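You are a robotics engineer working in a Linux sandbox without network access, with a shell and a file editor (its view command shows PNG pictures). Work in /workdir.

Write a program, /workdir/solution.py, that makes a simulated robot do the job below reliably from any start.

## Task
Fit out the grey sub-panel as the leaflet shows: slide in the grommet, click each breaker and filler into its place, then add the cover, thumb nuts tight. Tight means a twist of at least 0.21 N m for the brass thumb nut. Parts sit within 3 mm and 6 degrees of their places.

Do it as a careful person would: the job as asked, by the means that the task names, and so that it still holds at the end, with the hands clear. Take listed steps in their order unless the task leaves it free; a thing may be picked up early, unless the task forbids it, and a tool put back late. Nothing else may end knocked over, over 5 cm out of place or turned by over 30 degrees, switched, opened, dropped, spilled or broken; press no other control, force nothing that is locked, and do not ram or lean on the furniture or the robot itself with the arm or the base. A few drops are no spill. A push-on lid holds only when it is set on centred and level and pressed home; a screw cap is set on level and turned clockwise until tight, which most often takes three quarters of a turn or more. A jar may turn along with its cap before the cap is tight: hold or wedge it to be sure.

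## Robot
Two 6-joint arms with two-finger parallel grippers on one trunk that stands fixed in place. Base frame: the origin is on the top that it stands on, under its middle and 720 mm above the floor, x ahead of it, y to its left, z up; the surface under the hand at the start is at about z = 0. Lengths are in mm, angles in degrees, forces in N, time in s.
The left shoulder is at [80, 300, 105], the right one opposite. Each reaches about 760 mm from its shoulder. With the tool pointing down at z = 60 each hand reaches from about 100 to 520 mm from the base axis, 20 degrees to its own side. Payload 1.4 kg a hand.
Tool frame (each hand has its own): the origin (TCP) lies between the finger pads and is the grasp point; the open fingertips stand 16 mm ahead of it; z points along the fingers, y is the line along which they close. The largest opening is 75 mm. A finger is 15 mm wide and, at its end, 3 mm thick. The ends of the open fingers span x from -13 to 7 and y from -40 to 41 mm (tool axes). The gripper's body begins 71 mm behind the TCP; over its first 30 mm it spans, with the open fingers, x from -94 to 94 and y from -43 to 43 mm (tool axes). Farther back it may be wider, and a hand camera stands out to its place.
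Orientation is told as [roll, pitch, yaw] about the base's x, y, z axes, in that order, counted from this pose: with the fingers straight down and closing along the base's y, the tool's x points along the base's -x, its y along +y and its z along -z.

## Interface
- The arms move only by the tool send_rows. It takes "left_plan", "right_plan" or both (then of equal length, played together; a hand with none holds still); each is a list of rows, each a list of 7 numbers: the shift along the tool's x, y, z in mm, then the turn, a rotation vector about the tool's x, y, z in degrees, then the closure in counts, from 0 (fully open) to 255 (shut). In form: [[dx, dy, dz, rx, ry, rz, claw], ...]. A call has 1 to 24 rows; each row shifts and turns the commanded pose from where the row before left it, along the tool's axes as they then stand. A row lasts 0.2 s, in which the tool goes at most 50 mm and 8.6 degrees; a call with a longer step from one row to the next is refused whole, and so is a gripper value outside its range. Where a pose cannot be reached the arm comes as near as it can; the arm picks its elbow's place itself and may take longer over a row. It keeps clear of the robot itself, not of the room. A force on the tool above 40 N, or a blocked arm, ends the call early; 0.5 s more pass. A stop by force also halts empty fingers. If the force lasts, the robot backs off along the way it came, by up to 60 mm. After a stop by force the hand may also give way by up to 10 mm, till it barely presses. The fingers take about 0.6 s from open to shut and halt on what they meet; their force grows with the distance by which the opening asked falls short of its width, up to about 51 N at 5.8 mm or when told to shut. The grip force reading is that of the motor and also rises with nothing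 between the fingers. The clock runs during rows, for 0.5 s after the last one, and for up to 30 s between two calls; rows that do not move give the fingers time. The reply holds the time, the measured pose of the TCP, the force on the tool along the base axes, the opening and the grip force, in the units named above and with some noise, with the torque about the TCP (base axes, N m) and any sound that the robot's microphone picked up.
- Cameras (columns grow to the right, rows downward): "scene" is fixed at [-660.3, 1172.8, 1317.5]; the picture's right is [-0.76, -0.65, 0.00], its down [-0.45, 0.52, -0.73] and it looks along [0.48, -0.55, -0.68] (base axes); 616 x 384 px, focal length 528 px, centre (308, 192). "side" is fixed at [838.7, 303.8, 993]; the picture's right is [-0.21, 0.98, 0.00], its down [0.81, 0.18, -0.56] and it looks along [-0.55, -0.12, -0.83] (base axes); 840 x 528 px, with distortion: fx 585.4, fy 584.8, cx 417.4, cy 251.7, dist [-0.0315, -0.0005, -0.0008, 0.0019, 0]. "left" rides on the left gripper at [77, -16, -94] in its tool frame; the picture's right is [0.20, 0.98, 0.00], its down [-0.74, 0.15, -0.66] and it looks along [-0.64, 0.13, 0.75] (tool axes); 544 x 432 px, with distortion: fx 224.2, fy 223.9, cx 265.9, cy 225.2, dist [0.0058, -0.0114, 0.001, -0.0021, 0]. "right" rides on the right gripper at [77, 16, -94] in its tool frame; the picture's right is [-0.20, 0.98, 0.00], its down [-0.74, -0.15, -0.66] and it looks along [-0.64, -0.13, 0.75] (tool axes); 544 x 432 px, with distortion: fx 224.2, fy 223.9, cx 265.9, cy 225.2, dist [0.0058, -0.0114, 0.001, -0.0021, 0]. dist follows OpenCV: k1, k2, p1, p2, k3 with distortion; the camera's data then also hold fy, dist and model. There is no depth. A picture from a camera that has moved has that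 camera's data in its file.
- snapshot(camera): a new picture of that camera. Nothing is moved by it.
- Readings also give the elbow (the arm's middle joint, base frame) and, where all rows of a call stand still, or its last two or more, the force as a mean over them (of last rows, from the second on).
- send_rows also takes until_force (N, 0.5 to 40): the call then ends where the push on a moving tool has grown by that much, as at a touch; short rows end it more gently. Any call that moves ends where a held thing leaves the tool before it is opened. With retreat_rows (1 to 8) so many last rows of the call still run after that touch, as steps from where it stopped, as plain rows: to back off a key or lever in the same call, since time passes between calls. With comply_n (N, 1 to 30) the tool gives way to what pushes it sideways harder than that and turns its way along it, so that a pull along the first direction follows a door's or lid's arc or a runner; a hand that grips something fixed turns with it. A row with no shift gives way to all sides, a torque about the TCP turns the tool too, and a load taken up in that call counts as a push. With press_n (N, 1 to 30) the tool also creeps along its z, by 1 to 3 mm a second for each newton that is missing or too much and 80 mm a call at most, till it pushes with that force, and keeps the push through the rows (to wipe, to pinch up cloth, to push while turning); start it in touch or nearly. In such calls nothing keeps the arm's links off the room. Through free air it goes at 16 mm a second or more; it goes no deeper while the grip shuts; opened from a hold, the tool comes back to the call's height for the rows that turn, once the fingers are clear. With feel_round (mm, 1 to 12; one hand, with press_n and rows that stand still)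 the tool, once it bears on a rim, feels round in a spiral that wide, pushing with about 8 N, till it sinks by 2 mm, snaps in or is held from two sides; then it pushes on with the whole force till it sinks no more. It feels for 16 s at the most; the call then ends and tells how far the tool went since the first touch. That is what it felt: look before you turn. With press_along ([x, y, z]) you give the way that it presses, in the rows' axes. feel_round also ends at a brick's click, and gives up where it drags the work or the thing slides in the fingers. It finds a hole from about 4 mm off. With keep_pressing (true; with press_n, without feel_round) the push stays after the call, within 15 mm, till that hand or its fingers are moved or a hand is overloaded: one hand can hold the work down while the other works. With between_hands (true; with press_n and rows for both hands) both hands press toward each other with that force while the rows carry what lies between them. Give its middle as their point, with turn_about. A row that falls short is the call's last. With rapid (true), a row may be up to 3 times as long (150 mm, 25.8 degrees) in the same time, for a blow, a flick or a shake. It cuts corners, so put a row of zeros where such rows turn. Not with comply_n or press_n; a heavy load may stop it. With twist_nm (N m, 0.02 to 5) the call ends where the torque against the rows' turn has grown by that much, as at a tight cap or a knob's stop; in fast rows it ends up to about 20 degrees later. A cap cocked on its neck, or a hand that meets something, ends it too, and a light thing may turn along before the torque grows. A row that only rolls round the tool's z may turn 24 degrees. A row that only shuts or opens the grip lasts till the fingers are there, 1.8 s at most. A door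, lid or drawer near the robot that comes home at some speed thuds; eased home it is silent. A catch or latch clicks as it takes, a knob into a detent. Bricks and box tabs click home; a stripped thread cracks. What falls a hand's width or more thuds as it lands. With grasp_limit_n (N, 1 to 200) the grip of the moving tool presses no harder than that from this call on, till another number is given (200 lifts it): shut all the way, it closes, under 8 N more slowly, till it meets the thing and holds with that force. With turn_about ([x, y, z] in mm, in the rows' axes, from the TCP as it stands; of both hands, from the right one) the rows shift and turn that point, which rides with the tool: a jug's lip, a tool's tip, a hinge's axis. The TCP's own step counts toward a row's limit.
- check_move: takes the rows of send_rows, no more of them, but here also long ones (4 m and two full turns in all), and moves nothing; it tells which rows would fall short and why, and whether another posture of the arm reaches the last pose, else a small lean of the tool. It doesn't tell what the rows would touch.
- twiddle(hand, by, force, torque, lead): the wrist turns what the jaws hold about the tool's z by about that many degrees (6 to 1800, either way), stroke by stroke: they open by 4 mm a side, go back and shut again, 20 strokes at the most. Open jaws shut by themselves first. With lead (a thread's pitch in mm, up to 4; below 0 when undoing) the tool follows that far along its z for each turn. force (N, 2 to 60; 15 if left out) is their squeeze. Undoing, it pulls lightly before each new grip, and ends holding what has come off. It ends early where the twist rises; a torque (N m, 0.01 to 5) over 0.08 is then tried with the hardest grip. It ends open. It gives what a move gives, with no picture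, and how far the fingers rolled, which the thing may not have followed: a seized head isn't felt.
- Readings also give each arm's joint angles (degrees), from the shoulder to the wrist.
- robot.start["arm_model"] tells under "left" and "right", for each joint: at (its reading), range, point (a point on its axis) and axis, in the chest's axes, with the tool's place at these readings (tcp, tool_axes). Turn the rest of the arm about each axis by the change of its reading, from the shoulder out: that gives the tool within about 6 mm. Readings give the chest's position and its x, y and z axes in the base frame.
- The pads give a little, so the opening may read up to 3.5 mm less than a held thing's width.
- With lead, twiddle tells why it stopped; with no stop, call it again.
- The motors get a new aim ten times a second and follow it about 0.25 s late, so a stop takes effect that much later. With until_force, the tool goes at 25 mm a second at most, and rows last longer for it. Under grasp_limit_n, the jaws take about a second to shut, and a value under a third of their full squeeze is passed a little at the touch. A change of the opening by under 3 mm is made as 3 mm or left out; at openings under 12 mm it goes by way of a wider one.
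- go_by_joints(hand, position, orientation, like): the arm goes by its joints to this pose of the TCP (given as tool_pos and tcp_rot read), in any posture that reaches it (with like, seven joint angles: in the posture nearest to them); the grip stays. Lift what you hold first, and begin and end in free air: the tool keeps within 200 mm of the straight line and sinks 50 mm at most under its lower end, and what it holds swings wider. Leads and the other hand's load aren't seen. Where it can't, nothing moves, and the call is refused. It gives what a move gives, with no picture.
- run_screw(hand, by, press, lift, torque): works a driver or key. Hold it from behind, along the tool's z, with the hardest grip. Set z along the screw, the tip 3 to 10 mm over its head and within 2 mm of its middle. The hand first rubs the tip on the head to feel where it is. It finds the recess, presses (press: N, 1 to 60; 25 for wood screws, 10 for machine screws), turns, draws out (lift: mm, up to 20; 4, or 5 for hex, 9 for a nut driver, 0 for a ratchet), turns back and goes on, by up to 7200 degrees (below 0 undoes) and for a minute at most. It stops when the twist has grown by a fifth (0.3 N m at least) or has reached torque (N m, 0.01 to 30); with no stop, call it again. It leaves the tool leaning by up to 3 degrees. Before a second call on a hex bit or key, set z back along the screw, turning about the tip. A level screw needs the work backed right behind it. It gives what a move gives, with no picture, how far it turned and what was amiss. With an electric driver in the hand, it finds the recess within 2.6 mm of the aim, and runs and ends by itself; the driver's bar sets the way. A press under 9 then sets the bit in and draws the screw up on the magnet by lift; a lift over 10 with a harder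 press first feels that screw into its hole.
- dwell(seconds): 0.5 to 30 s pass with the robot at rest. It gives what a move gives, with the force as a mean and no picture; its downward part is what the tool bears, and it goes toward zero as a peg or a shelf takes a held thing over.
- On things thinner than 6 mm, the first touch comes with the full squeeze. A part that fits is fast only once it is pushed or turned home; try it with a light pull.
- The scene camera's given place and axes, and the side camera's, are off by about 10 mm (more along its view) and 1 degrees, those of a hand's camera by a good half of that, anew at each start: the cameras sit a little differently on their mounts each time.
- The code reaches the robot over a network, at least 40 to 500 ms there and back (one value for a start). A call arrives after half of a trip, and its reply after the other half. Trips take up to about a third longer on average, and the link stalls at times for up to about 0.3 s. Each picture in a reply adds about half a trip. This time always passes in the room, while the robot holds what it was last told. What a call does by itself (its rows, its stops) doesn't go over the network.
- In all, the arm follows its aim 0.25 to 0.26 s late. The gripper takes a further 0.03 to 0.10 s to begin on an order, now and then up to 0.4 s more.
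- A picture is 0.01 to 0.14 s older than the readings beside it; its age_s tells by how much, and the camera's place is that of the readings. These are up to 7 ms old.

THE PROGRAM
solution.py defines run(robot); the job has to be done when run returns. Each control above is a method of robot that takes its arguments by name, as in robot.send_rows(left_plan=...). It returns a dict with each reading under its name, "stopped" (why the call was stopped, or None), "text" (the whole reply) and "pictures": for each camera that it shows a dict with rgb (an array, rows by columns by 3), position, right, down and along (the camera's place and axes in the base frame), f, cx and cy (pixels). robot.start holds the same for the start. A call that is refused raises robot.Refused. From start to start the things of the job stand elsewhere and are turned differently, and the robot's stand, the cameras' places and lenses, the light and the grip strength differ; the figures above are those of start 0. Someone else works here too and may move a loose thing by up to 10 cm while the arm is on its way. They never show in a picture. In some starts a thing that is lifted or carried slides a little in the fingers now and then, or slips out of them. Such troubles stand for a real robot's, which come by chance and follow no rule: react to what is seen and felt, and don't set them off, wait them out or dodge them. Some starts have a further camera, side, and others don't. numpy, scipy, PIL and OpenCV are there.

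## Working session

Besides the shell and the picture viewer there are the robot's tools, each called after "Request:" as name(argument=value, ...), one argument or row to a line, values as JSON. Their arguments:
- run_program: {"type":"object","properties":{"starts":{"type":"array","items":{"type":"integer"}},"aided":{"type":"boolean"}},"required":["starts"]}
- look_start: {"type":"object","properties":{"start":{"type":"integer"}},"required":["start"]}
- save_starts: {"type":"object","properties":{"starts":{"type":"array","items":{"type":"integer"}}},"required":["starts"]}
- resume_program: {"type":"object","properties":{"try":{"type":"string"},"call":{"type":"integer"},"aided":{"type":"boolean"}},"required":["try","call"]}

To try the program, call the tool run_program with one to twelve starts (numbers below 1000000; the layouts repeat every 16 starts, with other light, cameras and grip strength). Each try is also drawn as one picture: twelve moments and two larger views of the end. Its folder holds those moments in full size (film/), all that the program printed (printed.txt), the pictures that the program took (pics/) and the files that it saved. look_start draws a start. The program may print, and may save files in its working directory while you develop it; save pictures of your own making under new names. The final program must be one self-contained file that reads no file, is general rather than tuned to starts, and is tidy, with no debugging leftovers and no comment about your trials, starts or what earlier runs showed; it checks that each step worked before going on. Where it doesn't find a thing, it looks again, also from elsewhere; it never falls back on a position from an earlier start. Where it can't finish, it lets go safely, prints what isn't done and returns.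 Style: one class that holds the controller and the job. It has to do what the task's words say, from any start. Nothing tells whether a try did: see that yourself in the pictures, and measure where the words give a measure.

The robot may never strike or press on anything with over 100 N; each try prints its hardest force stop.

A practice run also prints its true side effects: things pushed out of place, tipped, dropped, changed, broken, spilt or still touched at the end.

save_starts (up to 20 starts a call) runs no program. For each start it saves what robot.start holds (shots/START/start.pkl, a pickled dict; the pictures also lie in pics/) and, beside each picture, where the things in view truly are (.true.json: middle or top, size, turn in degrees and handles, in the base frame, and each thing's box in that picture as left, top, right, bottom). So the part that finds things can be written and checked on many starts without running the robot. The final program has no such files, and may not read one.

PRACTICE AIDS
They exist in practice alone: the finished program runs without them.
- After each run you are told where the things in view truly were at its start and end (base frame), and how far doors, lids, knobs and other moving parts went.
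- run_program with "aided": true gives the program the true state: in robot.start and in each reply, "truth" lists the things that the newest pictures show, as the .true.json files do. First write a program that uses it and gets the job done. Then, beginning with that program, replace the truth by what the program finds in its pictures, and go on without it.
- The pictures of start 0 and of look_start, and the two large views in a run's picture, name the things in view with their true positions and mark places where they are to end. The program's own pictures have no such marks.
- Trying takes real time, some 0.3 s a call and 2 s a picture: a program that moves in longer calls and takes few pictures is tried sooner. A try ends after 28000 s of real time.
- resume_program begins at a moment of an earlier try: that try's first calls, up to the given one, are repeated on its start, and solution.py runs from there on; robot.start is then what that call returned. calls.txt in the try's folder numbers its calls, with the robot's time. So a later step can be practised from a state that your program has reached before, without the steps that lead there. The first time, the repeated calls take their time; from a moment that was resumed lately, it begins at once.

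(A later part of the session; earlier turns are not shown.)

```bash
cd /workdir; ls; ls src; wc -l src/*; ls runs | tail -30; cat build.py
```

```text
bases.pkl
build.py
cal0.pkl
cal1.pkl
cal10.pkl
cal11.pkl
cal12.pkl
cal2.pkl
cal5.pkl
cal6.pkl
cal9.pkl
ck
colours.pkl
dat.py
dev.py
devbase.py
e1.py
e2.py
e3.py
e4.py
e5.py
e6.py
e60.py
e61.py
e62.py
e63.py
e64.py
e65.py
e66.py
e67.py
e68.py
e69.py
e70.py
e71.py
e72.py
e73.py
e74.py
e75.py
e76.py
e77.py
e78.py
ed.py
ev.sh
gather.py
lg.py
lk
log.txt
meas.pkl
mon.txt
mos.py
o0.txt
o1.txt
o2.txt
okbad.pkl
old
ov
ovs.py
par.sh
pics
pix.npy
pix2.npy
routes.pkl
runs
shots
solution.py
src
start0
t1.py
t10.py
t11.py
t12.py
t13.py
t14.py
t15.py
t16.py
t17.py
t17b.py
t18.py
t19.py
t2.py
t20.py
t21.py
t22.py
t23.py
t24.py
t25.py
t26.py
t27.py
t28.py
t29.py
t3.py
t30.py
t31.py
t32.py
t33.py
t34.py
t35.py
t36.py
t37.py
t38.py
t39.py
t4.py
t40.py
t41.py
t42.py
t43.py
t44.py
t45.py
t46.py
t47.py
t48.py
t49.py
t5.py
t50.py
t51.py
t52.py
t53.py
t54.py
t55.py
t56.py
t57.py
t58.py
t59.py
t6.py
t60.py
t61.py
t62.py
t63.py
t64.py
t65.py
t66.py
t67.py
t68.py
t69.py
t7.py
t70.py
t71.py
t72.py
t73.py
t74.py
t75.py
t76.py
t77.py
t78.py
t79.py
t8.py
t80.py
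t81.py
t9.py
truth.py
v
vw.py
x1.py
x2.py
x3.py
x4.py
x5.py
x6.py
x7.py
zm.py
zz.py
a_geom.py
b_shapes.py
c_sight.py
c_stray.py
d_filter.py
e_look.py
f_move.py
g_plan.py
h_survey.py
i_handle.py
j_job.py
z_run.py
   120 src/a_geom.py
   348 src/b_shapes.py
   224 src/c_sight.py
   149 src/c_stray.py
   169 src/d_filter.py
   217 src/e_look.py
   208 src/f_move.py
   150 src/g_plan.py
   162 src/h_survey.py
   121 src/i_handle.py
   207 src/j_job.py
    18 src/z_run.py
  2093 total
030_start102
030_start103
030_start104
030_start105
030_start107
030_start108
030_start109
030_start110
030_start111
030_start96
030_start98
031_start112
031_start113
031_start114
031_start115
031_start116
031_start117
031_start118
031_start122
031_start124
032_start128
032_start129
032_start130
032_start131
032_start132
032_start133
032_start134
032_start135
032_start138
032_start140
import sys,glob,pickle,zlib,base64
src=''.join(open(f).read() for f in sorted(glob.glob('src/[a-z]_*.py')))
if len(sys.argv)==1: open('solution.py','w').write(src);sys.exit()
st='STATE=None;CALL=0\n'
if len(sys.argv)>2:
    st='STATE=%r;CALL=%s\n'%(base64.b64encode(zlib.compress(open(f'runs/{sys.argv[2]}/ck/{sys.argv[3]}.pkl','rb').read())).decode(),sys.argv[3])
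open('solution.py','w').write(src+open('devbase.py').read()+st+open(sys.argv[1]).read())
```

```bash
cd /workdir; cat src/g_plan.py
```

```text
    # Planning which hand takes a thing how, and where it is set down on the way.

    def station_costs(self, arm, thing, pose, holds, lift, level):
        """The cost of taking or leaving the thing at a pose by each of the grasps; inf where that can't be done.

        The thing comes or goes by a lift, of which the first part is level."""
        grips = np.array([hold.tool for hold in holds])
        tools, openings = pose @ grips, np.array([hold.opening for hold in holds])
        obstacles = self.obstacles(None, thing)
        exact = self.joints_for(arm, np.stack([tools, shift(z=level) @ tools]))
        eased, leans = self.eased(arm, np.stack([tools @ shift(z=-BACK_OFF), shift(z=lift) @ tools]))
        slack = self.slack(arm, exact).min(0)
        good = (slack > 1) & np.isfinite(eased).all((0, 2)) & (leans[0] <= 16)
        costs = np.full(len(holds), np.inf)
        if good.any():
            touch, backed, lifted, openings = exact[0, good], eased[0, good], eased[1, good], openings[good]
            widths = np.array([hold.width for hold in holds])[good]
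            empty = self.clearance(arm, np.r_[touch, (touch + backed) / 2, backed], np.tile(openings, 3), obstacles)
            shut = self.clearance(arm, np.r_[touch, lifted], np.tile(widths, 2), obstacles)
            room = np.r_[empty, shut].reshape(5, -1).min(0)
            tips = carry(tools[good], np.array([(-7, 0, 16), (6, 0, 16)]))[..., Z].min(1)
            crowding = np.where(room > tips - 1.5, 0.3, 1) * 8 / room.clip(0.1)
            load = carry(self.links(arm, lifted)[:, 6] @ inverse(grips[good]), thing.shape.hull)
            before = room_around(carry(pose, thing.shape.hull), 0, obstacles).min()
            free = room_around(load, 0, obstacles).min(1) > (2 if level else min(2, before - 2))
            costs[good] = np.where((room > 1.5) & free, crowding + 3 / slack[good] + leans[:, good].sum(0) / 15, np.inf)
        return costs

    def spots(self, thing, count, spare):
        """Random poses in which the thing could be left on the open table; if need be, also in unusual ways or as it is."""
        tumbles = [tumble for tumble, usual in TUMBLES[thing.kind] if usual or spare] + [flattened(thing.pose)] * spare
        rests = self.random.choice([resting(thing.kind, tumble) for tumble in tumbles], 4 * count)
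        x, y, yaw = self.random.uniform((110, -450, 0), (480, 500, 360), (4 * count, 3)).T
        poses = shift(x, y + self.panel.pose[Y, 3]) @ turn(Z, yaw) @ rests
        obstacles, clear = self.obstacles(None, thing), []
        for part in np.array_split(poses, count // 50):
            outline = carry(part, thing.shape.footprint)
            outline[..., Z] = 2
            clear.append((room_around(outline, 0, obstacles).min(1) > 24) & (room_around(outline, 15, [self.panel]).min(1) > 30))
        return poses[np.concatenate(clear)][:count]

    def plan(self, thing, place, spare=False):
        """The first move of the cheapest chain that brings the thing to its place, or with none out of the way."""
        holds = GRASPS[thing.kind] + (spare_grasps(thing, self.random) if spare else [])
        poses = np.concatenate([[thing.pose, *self.goals(place)] if place else [thing.pose], self.spots(thing, 700, spare)])
        middles, numbers = carry(poses, thing.shape.middle[None])[:, 0], np.arange(len(poses))
        is_goal = np.isin(numbers, (1, 2)) if place else norm(middles - middles[0]) > 150
        is_place = is_goal & bool(place)
        grips = np.array([hold.tool for hold in holds])
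        costs = np.full((len(poses), len(self.arms), len(holds)), np.inf)
        possible = (poses[:, None, Z, :3] * grips[:, :3, Z]).sum(-1) < -0.65
        possible[is_place] &= [hold.fits for hold in holds]
        reach = np.where(is_place & (thing.kind == "nut"), 450, 670)
        ups, tumbles = np.unique(poses[:, Z].round(2), axis=0, return_inverse=True)
        for a, arm in enumerate(self.arms):
            hand = arm.spheres[arm.spheres[:, 0] == 6]
            lowest = (carry(grips, hand[:, 1:4]) @ ups[:, :3].T + ups[:, 3] - hand[:, 4:5]).min(1).T[tumbles.ravel()]
            p, h = np.nonzero(possible & (lowest > 1.5) & (norm(middles[:, :2] - (60, arm.side * SHOULDER_Y)) < reach)[:, None])
            slack = self.slack(arm, self.joints_for(arm, poses[p] @ grips[h]))
            costs[p, a, h] = np.where(slack > 1, 1 + 3 / slack.clip(1), np.inf)
        extra = np.zeros_like(costs) + [hold.cost for hold in holds]
        extra[is_place] += [hold.tilt / 5 for hold in holds]
        extra[1:] += (norm(middles[1:] - middles[0]) + norm(middles[1:] - middles[1]) * bool(place))[:, None, None] / 400
        extra[1:] += 8 * askew(thing.kind, poses[1:])[:, None, None]
        for a, h in thing.failures:
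            extra[0, a, h:h + 1] += 4 if thing.failures.count((a, h)) < 2 else np.inf
        checked = np.zeros(len(poses), bool)
        for trial in range(130):
            if trial == 110:
                costs[~checked] = np.inf
            total, steps = cheapest_chain((costs + extra).reshape(len(poses), -1), is_goal)
            if not np.isfinite(total):
                break
            unchecked = [p for p in [0] + [p for _, p in steps[::-1]] if not checked[p]]
            if not unchecked:
                (a, h), p = divmod(steps[0][0], len(holds)), steps[0][1]
                barred = [end for end in (0, p) if not self.allowed(self.arms[a], poses[end] @ grips[h])]
                if not barred:
                    return Record(thing=thing, arm=self.arms[a], hold=holds[h], choice=(a, h), pose=poses[p], last=is_place[p], cost=total)
                costs[barred, a, h] = np.inf
                continue
            p = unchecked[0]
            checked[p] = True
            for a, arm in enumerate(self.arms):
                left = np.flatnonzero(np.isfinite(costs[p, a]))
                if len(left):
                    heights = (place.lift, place.level) if is_place[p] else (LIFT, 0)
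                    costs[p, a, left] = self.station_costs(arm, thing, poses[p], [holds[h] for h in left], *heights)
        return None

    def plan_set_down(self, arm):
        """A spot, a little away from here, at which the load can be left as it lies in the fingers."""
        thing = arm.load
        hold = Record(tool=inverse(thing.grip), width=thing.width, opening=min(thing.width + 16, OPEN_WIDTH))
        poses = self.spots(thing, 2000, True)
        tools = poses @ hold.tool
        good = (tools[:, Z, Z] < -0.5) & (self.slack(arm, self.joints_for(arm, tools)) > 4)
        ways = np.abs(norm(tools[:, :3, 3] - self.tool(arm)[:3, 3]) - 160) + 300 * (1 - poses[:, Z, Z]) + 600 * askew(thing.kind, poses)
        for pose in poses[good][ways[good].argsort()[:80]]:
            cost = self.station_costs(arm, thing, shift(z=3) @ pose, [hold], LIFT, 0)[0]
            if np.isfinite(cost) and self.allowed(arm, pose @ hold.tool):
                return Record(arm=arm, hold=hold, pose=pose)
        raise RuntimeError(f"there is no spot to leave the {thing.kind}")

    def pushing_hand(self, arm, thing, way, length):
        """The clearest start and end of the shut hand for pushing a thing along a level way, and how clear they are."""
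        obstacles, middle = self.obstacles(None, thing), carry(thing.pose, thing.shape.middle[None])[0]
        back = middle - way * (200 - cast(middle - 200 * way, way[None], gather([thing]))[0][0])
        low, high = np.array([(-45, -45, -180, 7, 7), (45, 45, 180, 22, max(middle[Z], 10))])
        trials, best = self.random.uniform(low, high, (900, 5)), Record(room=-np.inf)
        for shrink in (0.08, 0.04, 0.02):
            roll, pitch, yaw, gap, height = trials.T
            starts = (shift(*(back[:2] - np.outer(gap, way[:2])).T, height) @ turn(X, roll) @ turn(Y, pitch) @ turn(Z, yaw)
                      @ DOWN @ shift(z=-16))
            ends = shift(*np.outer(way, length + gap - 5)) @ starts
            stations = [starts @ shift(z=-BACK_OFF), starts, (starts + ends) / 2, ends, ends @ shift(z=-BACK_OFF)]
            joints = self.joints_for(arm, np.stack(stations))
            good = np.flatnonzero(self.slack(arm, joints).min(0) > 2)[:100]
            if not len(good):
                break
            rooms = np.r_[self.clearance(arm, joints[:, good].reshape(-1, 6), 0, obstacles),
                          self.clearance(arm, joints[:2, good].reshape(-1, 6), 0, [thing])].reshape(7, -1).min(0)
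            order = good[np.argsort(gap[good] / 10 + height[good] / 20 - rooms.clip(None, 6))[:6]]
            best = Record(room=rooms[good == order[0]][0], arm=arm, start=starts[order[0]], end=ends[order[0]])
            nearby = self.random.choice(trials[order], 50) + self.random.normal(size=(50, 5)) * shrink * (high - low)
            trials = np.r_[trials[order], nearby.clip(low, high)]
        return best

    def plan_shove(self, thing):
        """A push with the shut fingertips that brings a thing to where it is easier to take."""
        obstacles, pushes, shoves = self.obstacles(None, thing), [], []
        holds = [hold for hold in GRASPS[thing.kind] if (thing.pose @ hold.tool)[Z, Z] < -0.65]
        before = room_around(carry(thing.pose, thing.shape.hull), 0, obstacles).min()
        for heading, length in zip(*grid(np.arange(0, 360, 15), (45, 75, 110))):
            way = (self.panel.pose @ turn(Z, heading))[:3, X]
            poses = shift(*np.outer(way, np.linspace(10, length, 6))) @ thing.pose
            room = room_around(carry(poses, thing.shape.hull), 0, obstacles).min()
            if room > min(2, before - 2) and poses[-1, X, 3] > 50:
                chances = sum(np.isfinite(self.station_costs(arm, thing, poses[-1], holds, LIFT, 0)).sum() for arm in self.arms)
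                merit = np.log(chances + 0.1) + min(room, 10) / 5 - length / 60 + self.random.random()
                pushes += [(merit, way, length, poses[-1])] * int(chances > 0)
        for merit, way, length, pose in sorted(pushes, key=lambda push: -push[0])[:24]:
            shove = max((self.pushing_hand(arm, thing, way, length) for arm in self.arms), key=lambda hand: hand.room)
            shove.thing, shove.pose = thing, pose
            if shove.room > 0 and self.allowed(shove.arm, shove.start) and self.allowed(shove.arm, shove.end):
                shoves.append(shove)
            if shoves and shoves[-1].room > 4:
                break
        return max(shoves, key=lambda shove: shove.room, default=None)
```

```bash
cd /workdir; cat src/f_move.py src/j_job.py
```

```text
    # Moving.

    def obstacles(self, arm, skip=None):
        """All that the arm has to avoid. The leaflet is taken to be everywhere until it is found."""
        others = [thing for thing in self.things if thing is not skip] + self.surroundings()[:3]
        if not any(thing.kind == "leaflet" and thing.sightings > 1 for thing in self.things):
            others.append(Record(shape=shape([("other", (0, 90), about(2000), (0, 320))]), pose=shift(500) @ turn(Y, 29)))
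        return others + [self.body(other, 15) for other in self.arms if arm and other is not arm]

    def clutter(self):
        """Where something unknown may lie: low on the table and, while a thing is lost, on the panel."""
        boxes = [("other", about(2000), about(2000), (-100, 55))]
        if self.losses:
            boxes.append(("other", about(108), about(125), (0, 110), self.panel.pose))
        return [Record(shape=shape([box]), pose=np.eye(4)) for box in boxes]

    def clearance(self, arm, joints, width, obstacles, load=None, floor=0):
        """How far the arm keeps from everything, itself and its own axis too, at each of these readings.

        The load is points in the tool's frame."""
        links, spheres = self.links(arm, joints), arm.spheres
        points = np.concatenate([carry(links[:, link], spheres[spheres[:, 0] == link, 1:4]) for link in (1, 2, 3, 6)], 1)
        points += (spheres[:, 5] * np.reshape(width, (-1, 1)) / 2)[..., None] * links[:, 6, None, :3, Y]
        beside_upper_arm = carry(inverse(links[:, 1]), points[:, spheres[:, 0] == 6])
        beside_upper_arm[..., Z] -= np.clip(beside_upper_arm[..., Z], 0, 264)
        own = (norm(beside_upper_arm) - 42 - spheres[spheres[:, 0] == 6, 4]).min(1)
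        own = np.minimum(own, (inverse(links[:, 0]) @ links[:, 4])[:, X, 3] - 30)
        radii = spheres[:, 4]
        if load is not None:
            points = np.concatenate([points, carry(links[:, 6], load)], 1)
            radii = np.pad(radii, (0, load.shape[-2]))
        return np.minimum(own, np.minimum(points[..., Z] - radii - floor, room_around(points, radii, obstacles)).min(1))

    def slack(self, arm, joints):
        """How many degrees the nearest joint is from its limit, as read or truly; -1 out of reach."""
        margins = np.minimum(joints - JOINT_LOW + np.minimum(arm.errors[:6], 0), JOINT_HIGH - joints - np.maximum(arm.errors[:6], 0))
        return np.nan_to_num(margins.min(-1), nan=-1)

    def allowed(self, arm, tool):
        """Whether the robot lets the tool go to a pose, back from it and up; it keeps a margin of its own from its body."""
        stations = self.eased(arm, np.array([tool @ shift(z=-BACK_OFF), tool, shift(z=LIFT) @ tool]))[0]
        if self.clearance(arm, stations, OPEN_WIDTH, [FIXTURES], floor=-np.inf).min() > 38:
            return True
        above = self.eased(arm, shift(50, 0, 80) @ tool @ shift(z=-BACK_OFF))[0]
        above = np.where(np.isnan(above), stations[0], above)
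        tools = chain(arm.side, np.r_[np.linspace(arm.joints, above, 14), stations])[:, 6]
        rows = twist_between(np.eye(4), inverse(tools[:-1]) @ tools[1:])
        text = self.robot.check_move(**{arm.name + "_plan": [[*map(float, row), 0] for row in rows]})["text"]
        short = max(map(int, re.findall(r"\d+", text.split("(")[0])), default=0)
        return "no clear posture" not in text and (short <= len(rows) - len(stations) or "robot's body" not in text)

    def eased(self, arm, tools):
        """Readings for these tool poses, leant outward as little as brings them within reach, and that lean."""
        outward = tools[..., :2, 3] - (60, arm.side * SHOULDER_Y)
        bearing = shift(*np.moveaxis(tools[..., :3, 3], -1, 0)) @ turn(Z, np.degrees(np.arctan2(outward[..., Y], outward[..., X])))
        joints, leans = np.full(tools.shape[:-2] + (6,), np.nan), np.zeros(tools.shape[:-2])
        for lean in (24, 16, 10, 6, 3, 0):
            trial = self.joints_for(arm, bearing @ turn(Y, -lean) @ inverse(bearing) @ tools)
            good = self.slack(arm, trial) > 0.5
            joints[good], leans[good] = trial[good], lean
        return joints, leans

    def send(self, arm, rows, **options):
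        """Send rows of shift and turn, with the arm's present claw; the last reply."""
        for first in range(0, len(rows), 24):
            plan = [[*map(float, row), arm.claw] for row in rows[first:first + 24]]
            reply = self.robot.send_rows(**{arm.name + "_plan": plan}, **options)
            self.read(reply)
            self.check_load(arm)
            if reply["stopped"]:
                break
        return reply

    def follow(self, arm, way, pace, **options):
        """Go through these readings, from the present ones, at a share of the top speed."""
        tools = [chain(arm.side, arm.joints)[6:]]
        for start, end in zip([arm.joints] + way, way):
            coarse = chain(arm.side, np.linspace(start, end, 9))[:, 6]
            steps = twist_between(coarse[:-1], coarse[1:])
            count = int(8 * max(norm(steps[:, :3]).max() / 46, norm(steps[:, 3:]).max() / 8) / pace) + 1
            tools.append(chain(arm.side, np.linspace(start, end, count + 1)[1:])[:, 6])
        tools = np.concatenate(tools)
        rows = twist_between(np.eye(4), inverse(tools[:-1]) @ tools[1:])
        return self.send(arm, np.r_[rows, np.zeros((1, 6))], **options)

    def route(self, arm, goal, width, blind):
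        """Readings by way of which the arm gets clear to the goal; blind, it keeps above whatever may lie about.

        Random moves, mostly upward, branch out from both ends till two of them can be joined."""
        obstacles, ends = self.obstacles(arm) + self.clutter() * blind, np.array([arm.joints, goal])
        load = carry(arm.load.grip, arm.load.shape.hull) if arm.load else None
        rooms, tools = self.clearance(arm, ends, width, obstacles, load), chain(arm.side, ends)[:, 6]

        def clear(start, end):
            path = np.linspace(start, end, int(np.abs(end - start).max() / 2.5) + 3)
            away = chain(arm.side, path)[:, 6, None] - tools
            away = norm(away[..., :3, 3]) + 30 * norm(away[..., :3, X])
            wanted = (rooms - 1.5 + 0.15 * away).min(1).clip(None, self.berth(arm))
            return all((self.clearance(arm, path[part], width, obstacles, load) > wanted[part]).all()
                       for part in (slice(2, None, 5), slice(None)))

        if clear(*ends):
            return [goal]
        trees = [[[end]] for end in ends]
        for trial in range(500):
            grown, other = trees[trial % 2], trees[1 - trial % 2]
            branch = grown[self.random.integers(len(grown))]
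            detour = self.random.normal(size=6) * (0.4, 0.7, 0.7, 0.6, 0.5, 0.5) - (0, 0.7, 0.4, 0, 0, 0)
            via = branch[-1] + self.random.uniform(0, 0.15) * (other[0][0] - branch[-1])
            via = (via + self.random.uniform(3, min(6 + trial / 2, 35)) * detour).clip(JOINT_LOW + 5, JOINT_HIGH - 5)
            if clear(branch[-1], via):
                grown.append(branch + [via])
                for rest in (other[0], other[-1])[:len(other)]:
                    if clear(via, rest[-1]):
                        way = (grown[-1] + rest[::-1])[::1 - trial % 2 * 2]
                        for i in range(len(way) - 2, 0, -1):
                            if clear(way[i - 1], way[i + 1]):
                                del way[i]
                        return way[1:]
        raise RuntimeError(f"no clear way for the {arm.name} arm")

    @staticmethod
    def berth(arm):
        """The distance to keep from things on the way."""
        return 16 if arm.panel_looks > 3 else 35

    def withdraw(self, arm, blind=False):
        """Get a hand out of a tight spot, by short steps, till its load is clear or its empty fingers could open and shut."""
        load = carry(arm.load.grip, arm.load.shape.hull) if arm.load else None
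        obstacles, widths = self.obstacles(arm), [arm.width] if arm.load else [0, 25, 50, OPEN_WIDTH]
        for step in range(6):
            here, tool = np.tile(arm.joints, (len(widths), 1)), self.tool(arm)
            if self.clearance(arm, here, widths, obstacles + self.clutter() * blind, load).min() > 6:
                return
            ways = np.array([(0, 0, 1), -tool[:3, Z]])
            ways = np.r_[ways, ways.mean(0) + 0.4 * self.random.normal(size=(30, 3))]
            ends = shift(*25 * ways.T / norm(ways)) @ tool
            joints = self.eased(arm, ends)[0]
            good = np.flatnonzero(np.isfinite(joints).all(1))
            if len(good):
                path = np.linspace(arm.joints, joints[good], 5)[1:].reshape(-1, 6)
                rooms = self.clearance(arm, path, arm.width, obstacles, load).reshape(4, -1).min(0)
                feet = self.clearance(arm, joints[good], OPEN_WIDTH, [FIXTURES], floor=-np.inf)
                merits = rooms.clip(None, 4) + feet.clip(None, 25) / 6 + 2 * ways[good, Z] / norm(ways[good]) + (good < 2)
                self.glide(arm, ends[good[(merits + step / 2 * self.random.random(len(good))).argmax()]], until_force=25)

    def travel(self, arm, goal, width=None, blind=False):
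        """Go through free air to these readings, with empty fingers set to a width."""
        self.withdraw(arm)
        if width is not None and width < arm.width - 5:
            self.set_fingers(arm, width)
        arm.claw = arm.claw if width is None else claw_for(width)
        for pace in (0.9, 0.5, 0.3):
            reply = self.follow(arm, self.route(arm, goal, max(arm.width, width or 0), blind), pace)
            if not reply["stopped"] and np.abs(arm.joints - goal).max() < 8:
                return
        raise RuntimeError(f"the {arm.name} arm is held up")

    def glide(self, arm, tool, pace=0.3, **options):
        """Go straight to a true pose of the tool, leaning only where it is out of reach."""
        start = self.tool(arm)
        twist = twist_between(start, tool)
        shares = np.linspace(0, 1, int(norm(twist[:3]) / 20) + 2)[1:]
        way = self.eased(arm, nudge(start, np.outer(shares, twist)))[0]
        if np.isnan(way).any():
            raise RuntimeError(f"the {arm.name} arm cannot reach")
        return self.follow(arm, list(way), pace, **options)

    def settle(self, arm, tool, tolerance, tries=4):
        """Correct what the soft joints leave of a short move, by less after an overshoot; how far off the tool stays."""
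        miss = np.zeros(6)
        for tries_left in range(tries, -1, -1):
            before, miss = miss, twist_between(self.tool(arm), tool)
            if norm(miss[:3]) + 0.5 * norm(miss[3:]) < tolerance or not tries_left:
                return norm(miss[:3])
            step = miss * (0.6 if miss @ before < 0 else 1)
            if self.glide(arm, nudge(self.tool(arm), step))["stopped"] or norm(arm.force) > 18:
                raise RuntimeError(f"the {arm.name} hand has met something")

    def move_by(self, arm, steps, **options):
        """Send rows that shift and turn the tool along the base's axes."""
        return self.send(arm, steps @ np.kron(np.eye(2), self.tool(arm)[:3, :3]), **options)

    def relax(self, arm):
        """Give way to what pushes and turns the tool, till it barely presses."""
        for _ in range(4):
            if norm(arm.force) > 3.5 or norm(arm.moment) > 0.2:
                self.move_by(arm, np.array([[*np.clip(1.5 * arm.force, -15, 15), *np.clip(4 * arm.moment, -2, 2)], np.zeros(6)]))

    def set_fingers(self, arm, width):
        arm.claw = claw_for(width)
        self.send(arm, np.zeros((3, 6)))

    def park(self, arm):
        """Fold the arm away to its own side."""
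        postures = np.array([(arm.side * swing, -20, 18, -12, 0, 0) for swing in (95, 75, 55, 35, 15, 0, -20)], float)
        room = self.clearance(arm, postures, OPEN_WIDTH, self.obstacles(arm))
        posture = postures[room.clip(None, 24).round().argmax()]
        if np.abs(posture - arm.joints).max() > 4:
            self.travel(arm, posture, OPEN_WIDTH, blind=True)

    def engage(self, arm):
        """Make room for the arm that is to work."""
        for other in self.arms:
            if other is not arm and self.working is not arm:
                self.park(other)
        self.working = arm

    # The job.

    def goals(self, place):
        """The two poses in which a part fits its place."""
        return self.panel.pose @ place.pose @ turn(Z, np.array([0, 180]))

    def goal(self, place, thing):
        """The pose in its place that is nearest to the thing's."""
        poses = self.goals(place)
        if thing.kind == "nut":
            return nudge(poses[0], (0, 0, 0, 0, 0, twist_between(poses[0], thing.pose)[5]))
        return max(poses, key=lambda pose: pose[:3, X] @ thing.pose[:3, X])

    def height(self, arm, place):
        """How far the load is above its place."""
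        return (arm.load.pose - self.goal(place, arm.load))[Z, 3]

    def rub(self, arm):
        """Rub the load round on its place, lightly; the soft arm makes little of the circle that it is sent."""
        circle = 6 * turn(Z, np.arange(0, 361, 30))[:, :3, X]
        steps = np.diff(circle, axis=0, prepend=0, append=0)
        self.press(arm, 3, len(steps), np.pad(steps, ((0, 0), (0, 3))))

    def push_home(self, arm, place):
        """Press the load into its place, and ease off. True if it is home: a breaker by its click, the rest by their height."""
        if place.kind in POLES:
            for force, count in ((12, 5), (30, 8), (30, 14)):
                if not self.clicked:
                    upright = twist_between(arm.load.pose, self.goal(place, arm.load)) * (0, 0, 0, 1, 1, 0)
                    self.press(arm, force, count, upright / count)
            for _ in range(2):
                if not self.clicked and self.height(arm, place) < place.entered:
                    self.glide(arm, shift(z=-8) @ self.tool(arm), 0.1, until_force=8)
        elif place.kind != "nut" and self.height(arm, place) < place.entered:
            self.press(arm, 10, 5)
            for _ in range(3):
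                if self.height(arm, place) > 2:
                    self.relax(arm)
                    self.press(arm, 10, 5)
        low = self.height(arm, place) < place.home
        self.press(arm, 2, 5)
        return self.clicked if place.kind in POLES else low

    def enter(self, arm, place, goal):
        """Bring the load over its place and let it down, each time at the likeliest spot not yet tried, till it is home."""
        aside = shift(*self.panel.pose[:3, Y] * place.aside)
        self.bring(arm, aside @ goal, place.lift)
        self.clicked = False
        spots = np.transpose(grid(np.arange(-4, 4.1, 0.5), np.arange(-4, 4.1, 0.5)))
        odds, drift = np.exp(-norm(spots @ self.tool(arm)[:2, :2] / (2.5, 1.7)) ** 2), np.zeros(2)
        for _ in range(5 if place.kind in POLES else 12):
            self.check_room(arm, self.goal(place, arm.load))
            self.glide(arm, aside @ shift(z=place.level + 4) @ self.tool_for(arm, self.goal(place, arm.load)), until_force=15)
            self.measure_load(self.look(arm))
            aim, goal = spots[odds.argmax()] - drift, self.goal(place, arm.load)
            self.settle(arm, shift(*aim, place.level) @ self.tool_for(arm, goal), 1.0, 6)
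            self.press(arm, 4, 3 + int(place.level / 3.5))
            landed = twist_between(goal, arm.load.pose)[:2]
            if self.height(arm, place) > place.entered:
                self.rub(arm)
            if self.push_home(arm, place):
                return
            odds *= 1 - 0.9 * np.exp(-(norm(spots - landed) / (1.3 if place.kind in POLES else 1)) ** 2)
            drift = (drift + np.clip(landed - aim, -1.5, 1.5)) / 2
            self.glide(arm, shift(z=place.level + 8 - self.height(arm, place)) @ self.tool(arm), until_force=25)
            self.measure_load(self.glance(arm))
        raise RuntimeError(f"the {place.kind} does not go in")

    def stroke(self, arm, place, height):
        """Readings that turn the hand clockwise on a nut at this height, as far as the wrist allows."""
        tools = self.goals(place)[0] @ shift(z=height) @ turn(Z, np.arange(0, 360, 7.5)) @ GRASPS["nut"][0].tool
        joints = self.joints_for(arm, tools)
        joints = joints[self.slack(arm, joints) > 3]
        joints = joints[np.argsort(-joints[:, 5])]
        joints = joints[self.clearance(arm, joints, 42, self.obstacles(arm)) > 1]
        return max(np.split(joints, np.flatnonzero(np.diff(joints[:, 5]) < -12) + 1), key=len)

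    def tighten(self, arm, friction):
        """Turn on in small steps for as long as the nut resists. True once it is tight."""
        most = 0
        for step in range(30):
            if self.slack(arm, arm.joints) < 3 or step > 8 and most < 0.1:
                break
            twist = self.send(arm, [(0, 0, 0, 0, 0, 3), np.zeros(6), np.zeros(6)])[arm.name + "_moment"][Z] - friction
            if min(twist, most + 0.12) > TIGHT:
                return True
            most = max(most, twist)
        return False

    def screw_down(self, arm, place):
        """Run the nut that the hand holds down its stud, stroke by stroke, and tighten it."""
        height, arm.load, turned, frictions = self.height(arm, place), None, 0, [0.05]
        while turned < 2 * THREAD_TURN:
            way = self.stroke(arm, place, max(height - THREAD_PITCH * turned / 360, 0.5))
            if turned:
                self.set_fingers(arm, 42)
                self.follow(arm, list(way[way[:, 5] > arm.joints[5] + 2][::-1]), 1)
                self.settle(arm, self.links(arm, way[0])[6], 1.5, 2)
                self.set_fingers(arm, 0)
            if not 22 < arm.width < 30:
                raise RuntimeError("the nut is not on its stud")
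            start, options = arm.joints[5], {"press_n": 3} if turned < 360 else {}
            reply = self.follow(arm, list(way[way[:, 5] < start - 2]), 1, twist_nm=0.2, **options)
            turned += max(start - arm.joints[5], 30)
            if not reply["stopped"]:
                frictions.append(reply[arm.name + "_moment"][Z])
            elif self.tighten(arm, max(np.median(frictions), 0)):
                return turned
        raise RuntimeError("the nut does not get tight")

    def fit_in(self, move, place):
        """Put the load into its place; from then on it is a part of the panel."""
        arm, thing = move.arm, move.arm.load
        self.enter(arm, place, move.pose)
        pose = self.goal(place, thing)
        if place.kind == "nut":
            self.screw_down(arm, place)
        self.let_go(arm, move.hold.width + 10)
        self.check_place(arm, thing, pose)
        self.panel.shape = shape(self.panel.shape.boxes + placed(inverse(self.panel.pose) @ pose, thing.shape.boxes))
        self.done += 1

    def check_place(self, arm, thing, pose):
        """Raise unless a picture, or a second one from higher up, shows the thing in its place."""
        for again in (False, True):
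            if again:
                self.glide(arm, shift(z=30) @ self.tool(arm))
            view = self.look(arm) if again else self.glance(arm)
            fit = self.fit(view, thing, pose, pose, np.diag(np.square([3, 3, 4, 3, 3, 3])))
            if fit and fit.share > 0.42 and self.colours_of(view, thing, pose)[0] > 0.6:
                miss = twist_between(pose, fit.pose)
                if norm(miss[:3]) < 3.5 and norm(miss[3:]) < 6:
                    return
        self.doubt(thing)
        raise RuntimeError(f"the {thing.kind} is not in its place")

    def make_room(self, place, things):
        """No part can be brought to the place as things stand: move one of them, or what crowds it or the place."""
        holds, goals = [hold for hold in GRASPS[place.kind] if hold.fits], self.goals(place)
        costs = [self.station_costs(arm, things[0], goal, holds, place.lift, place.level) for arm in self.arms for goal in goals]
        centres = [thing.pose[:3, 3] for thing in things] if np.isfinite(costs).any() else [goals[0, :3, 3]]
        loose = [(norm(centres - thing.pose[:3, 3]).min() - thing.shape.radius, thing) for thing in self.things if thing.kind in GRASPS]
        for distance, thing in sorted(loose, key=lambda pair: pair[0] * self.random.uniform(0.7, 1.3)):
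            if distance < 130:
                move = not any(thing is other for other in things) and self.plan(thing, None, spare=True)
                if move:
                    self.take(move)
                    return self.set_down(move)
                move = self.plan_shove(thing)
                if move:
                    return self.shove(move)
        raise RuntimeError(f"no way is found to bring a {place.kind} to its place")

    def astray(self):
        """The things that have fallen askew or into the panel."""
        return [thing for thing in self.things if thing.kind in GRASPS and thing.sightings > 1 and not thing.misses and (
            thing.stray or (np.abs(carry(inverse(self.panel.pose) @ thing.pose, thing.shape.middle[None])[0, :2]) < (108, 125)).all())]

    def advance(self, place):
        """One move toward filling a place. What has gone astray is seen to first."""
        self.search(place.kind)
        astray = self.astray()[:1]
        things = astray or [thing for thing in self.things if thing.kind == place.kind and thing.sightings and not thing.misses]
        if not things:
            raise RuntimeError(f"no {place.kind} is found")
        tries = [(place, False), (place, True)] * (things[0].kind == place.kind) + [(None, True)] * len(astray)
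        for aim, spare in tries:
            moves = [move for thing in things if len(thing.failures) < 4 and (move := self.plan(thing, aim, spare))]
            if moves:
                move = min(moves, key=lambda move: move.cost)
                self.take(move)
                return self.fit_in(move, place) if move.last else self.set_down(move)
        return self.make_room(place, things)

    def tidy_hand(self, arm):
        """After a trouble, get a hand into free air and its load onto the table."""
        self.relax(arm)
        self.withdraw(arm, blind=True)
        if arm.load:
            self.measure_load(self.glance(arm))
            self.set_down(self.plan_set_down(arm))

    def fill(self, place):
        """Work on a place till it is filled, getting over the troubles on the way."""
        done, trouble = self.done, None
        for _ in range(16):
            try:
                if trouble:
                    self.tidy_hand(self.working)
                trouble = None
                self.advance(place)
            except self.troubles as error:
                trouble = error
            if self.done > done:
                return
        raise trouble or RuntimeError(f"the {place.kind} does not get to its place")

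    def work(self):
        self.find_panel()
        for arm in self.arms:
            self.calibrate(arm)
        self.seek(INVENTORY, None, 40)
        for place in PLACES:
            self.fill(place)
        for arm in self.arms:
            self.park(arm)
```

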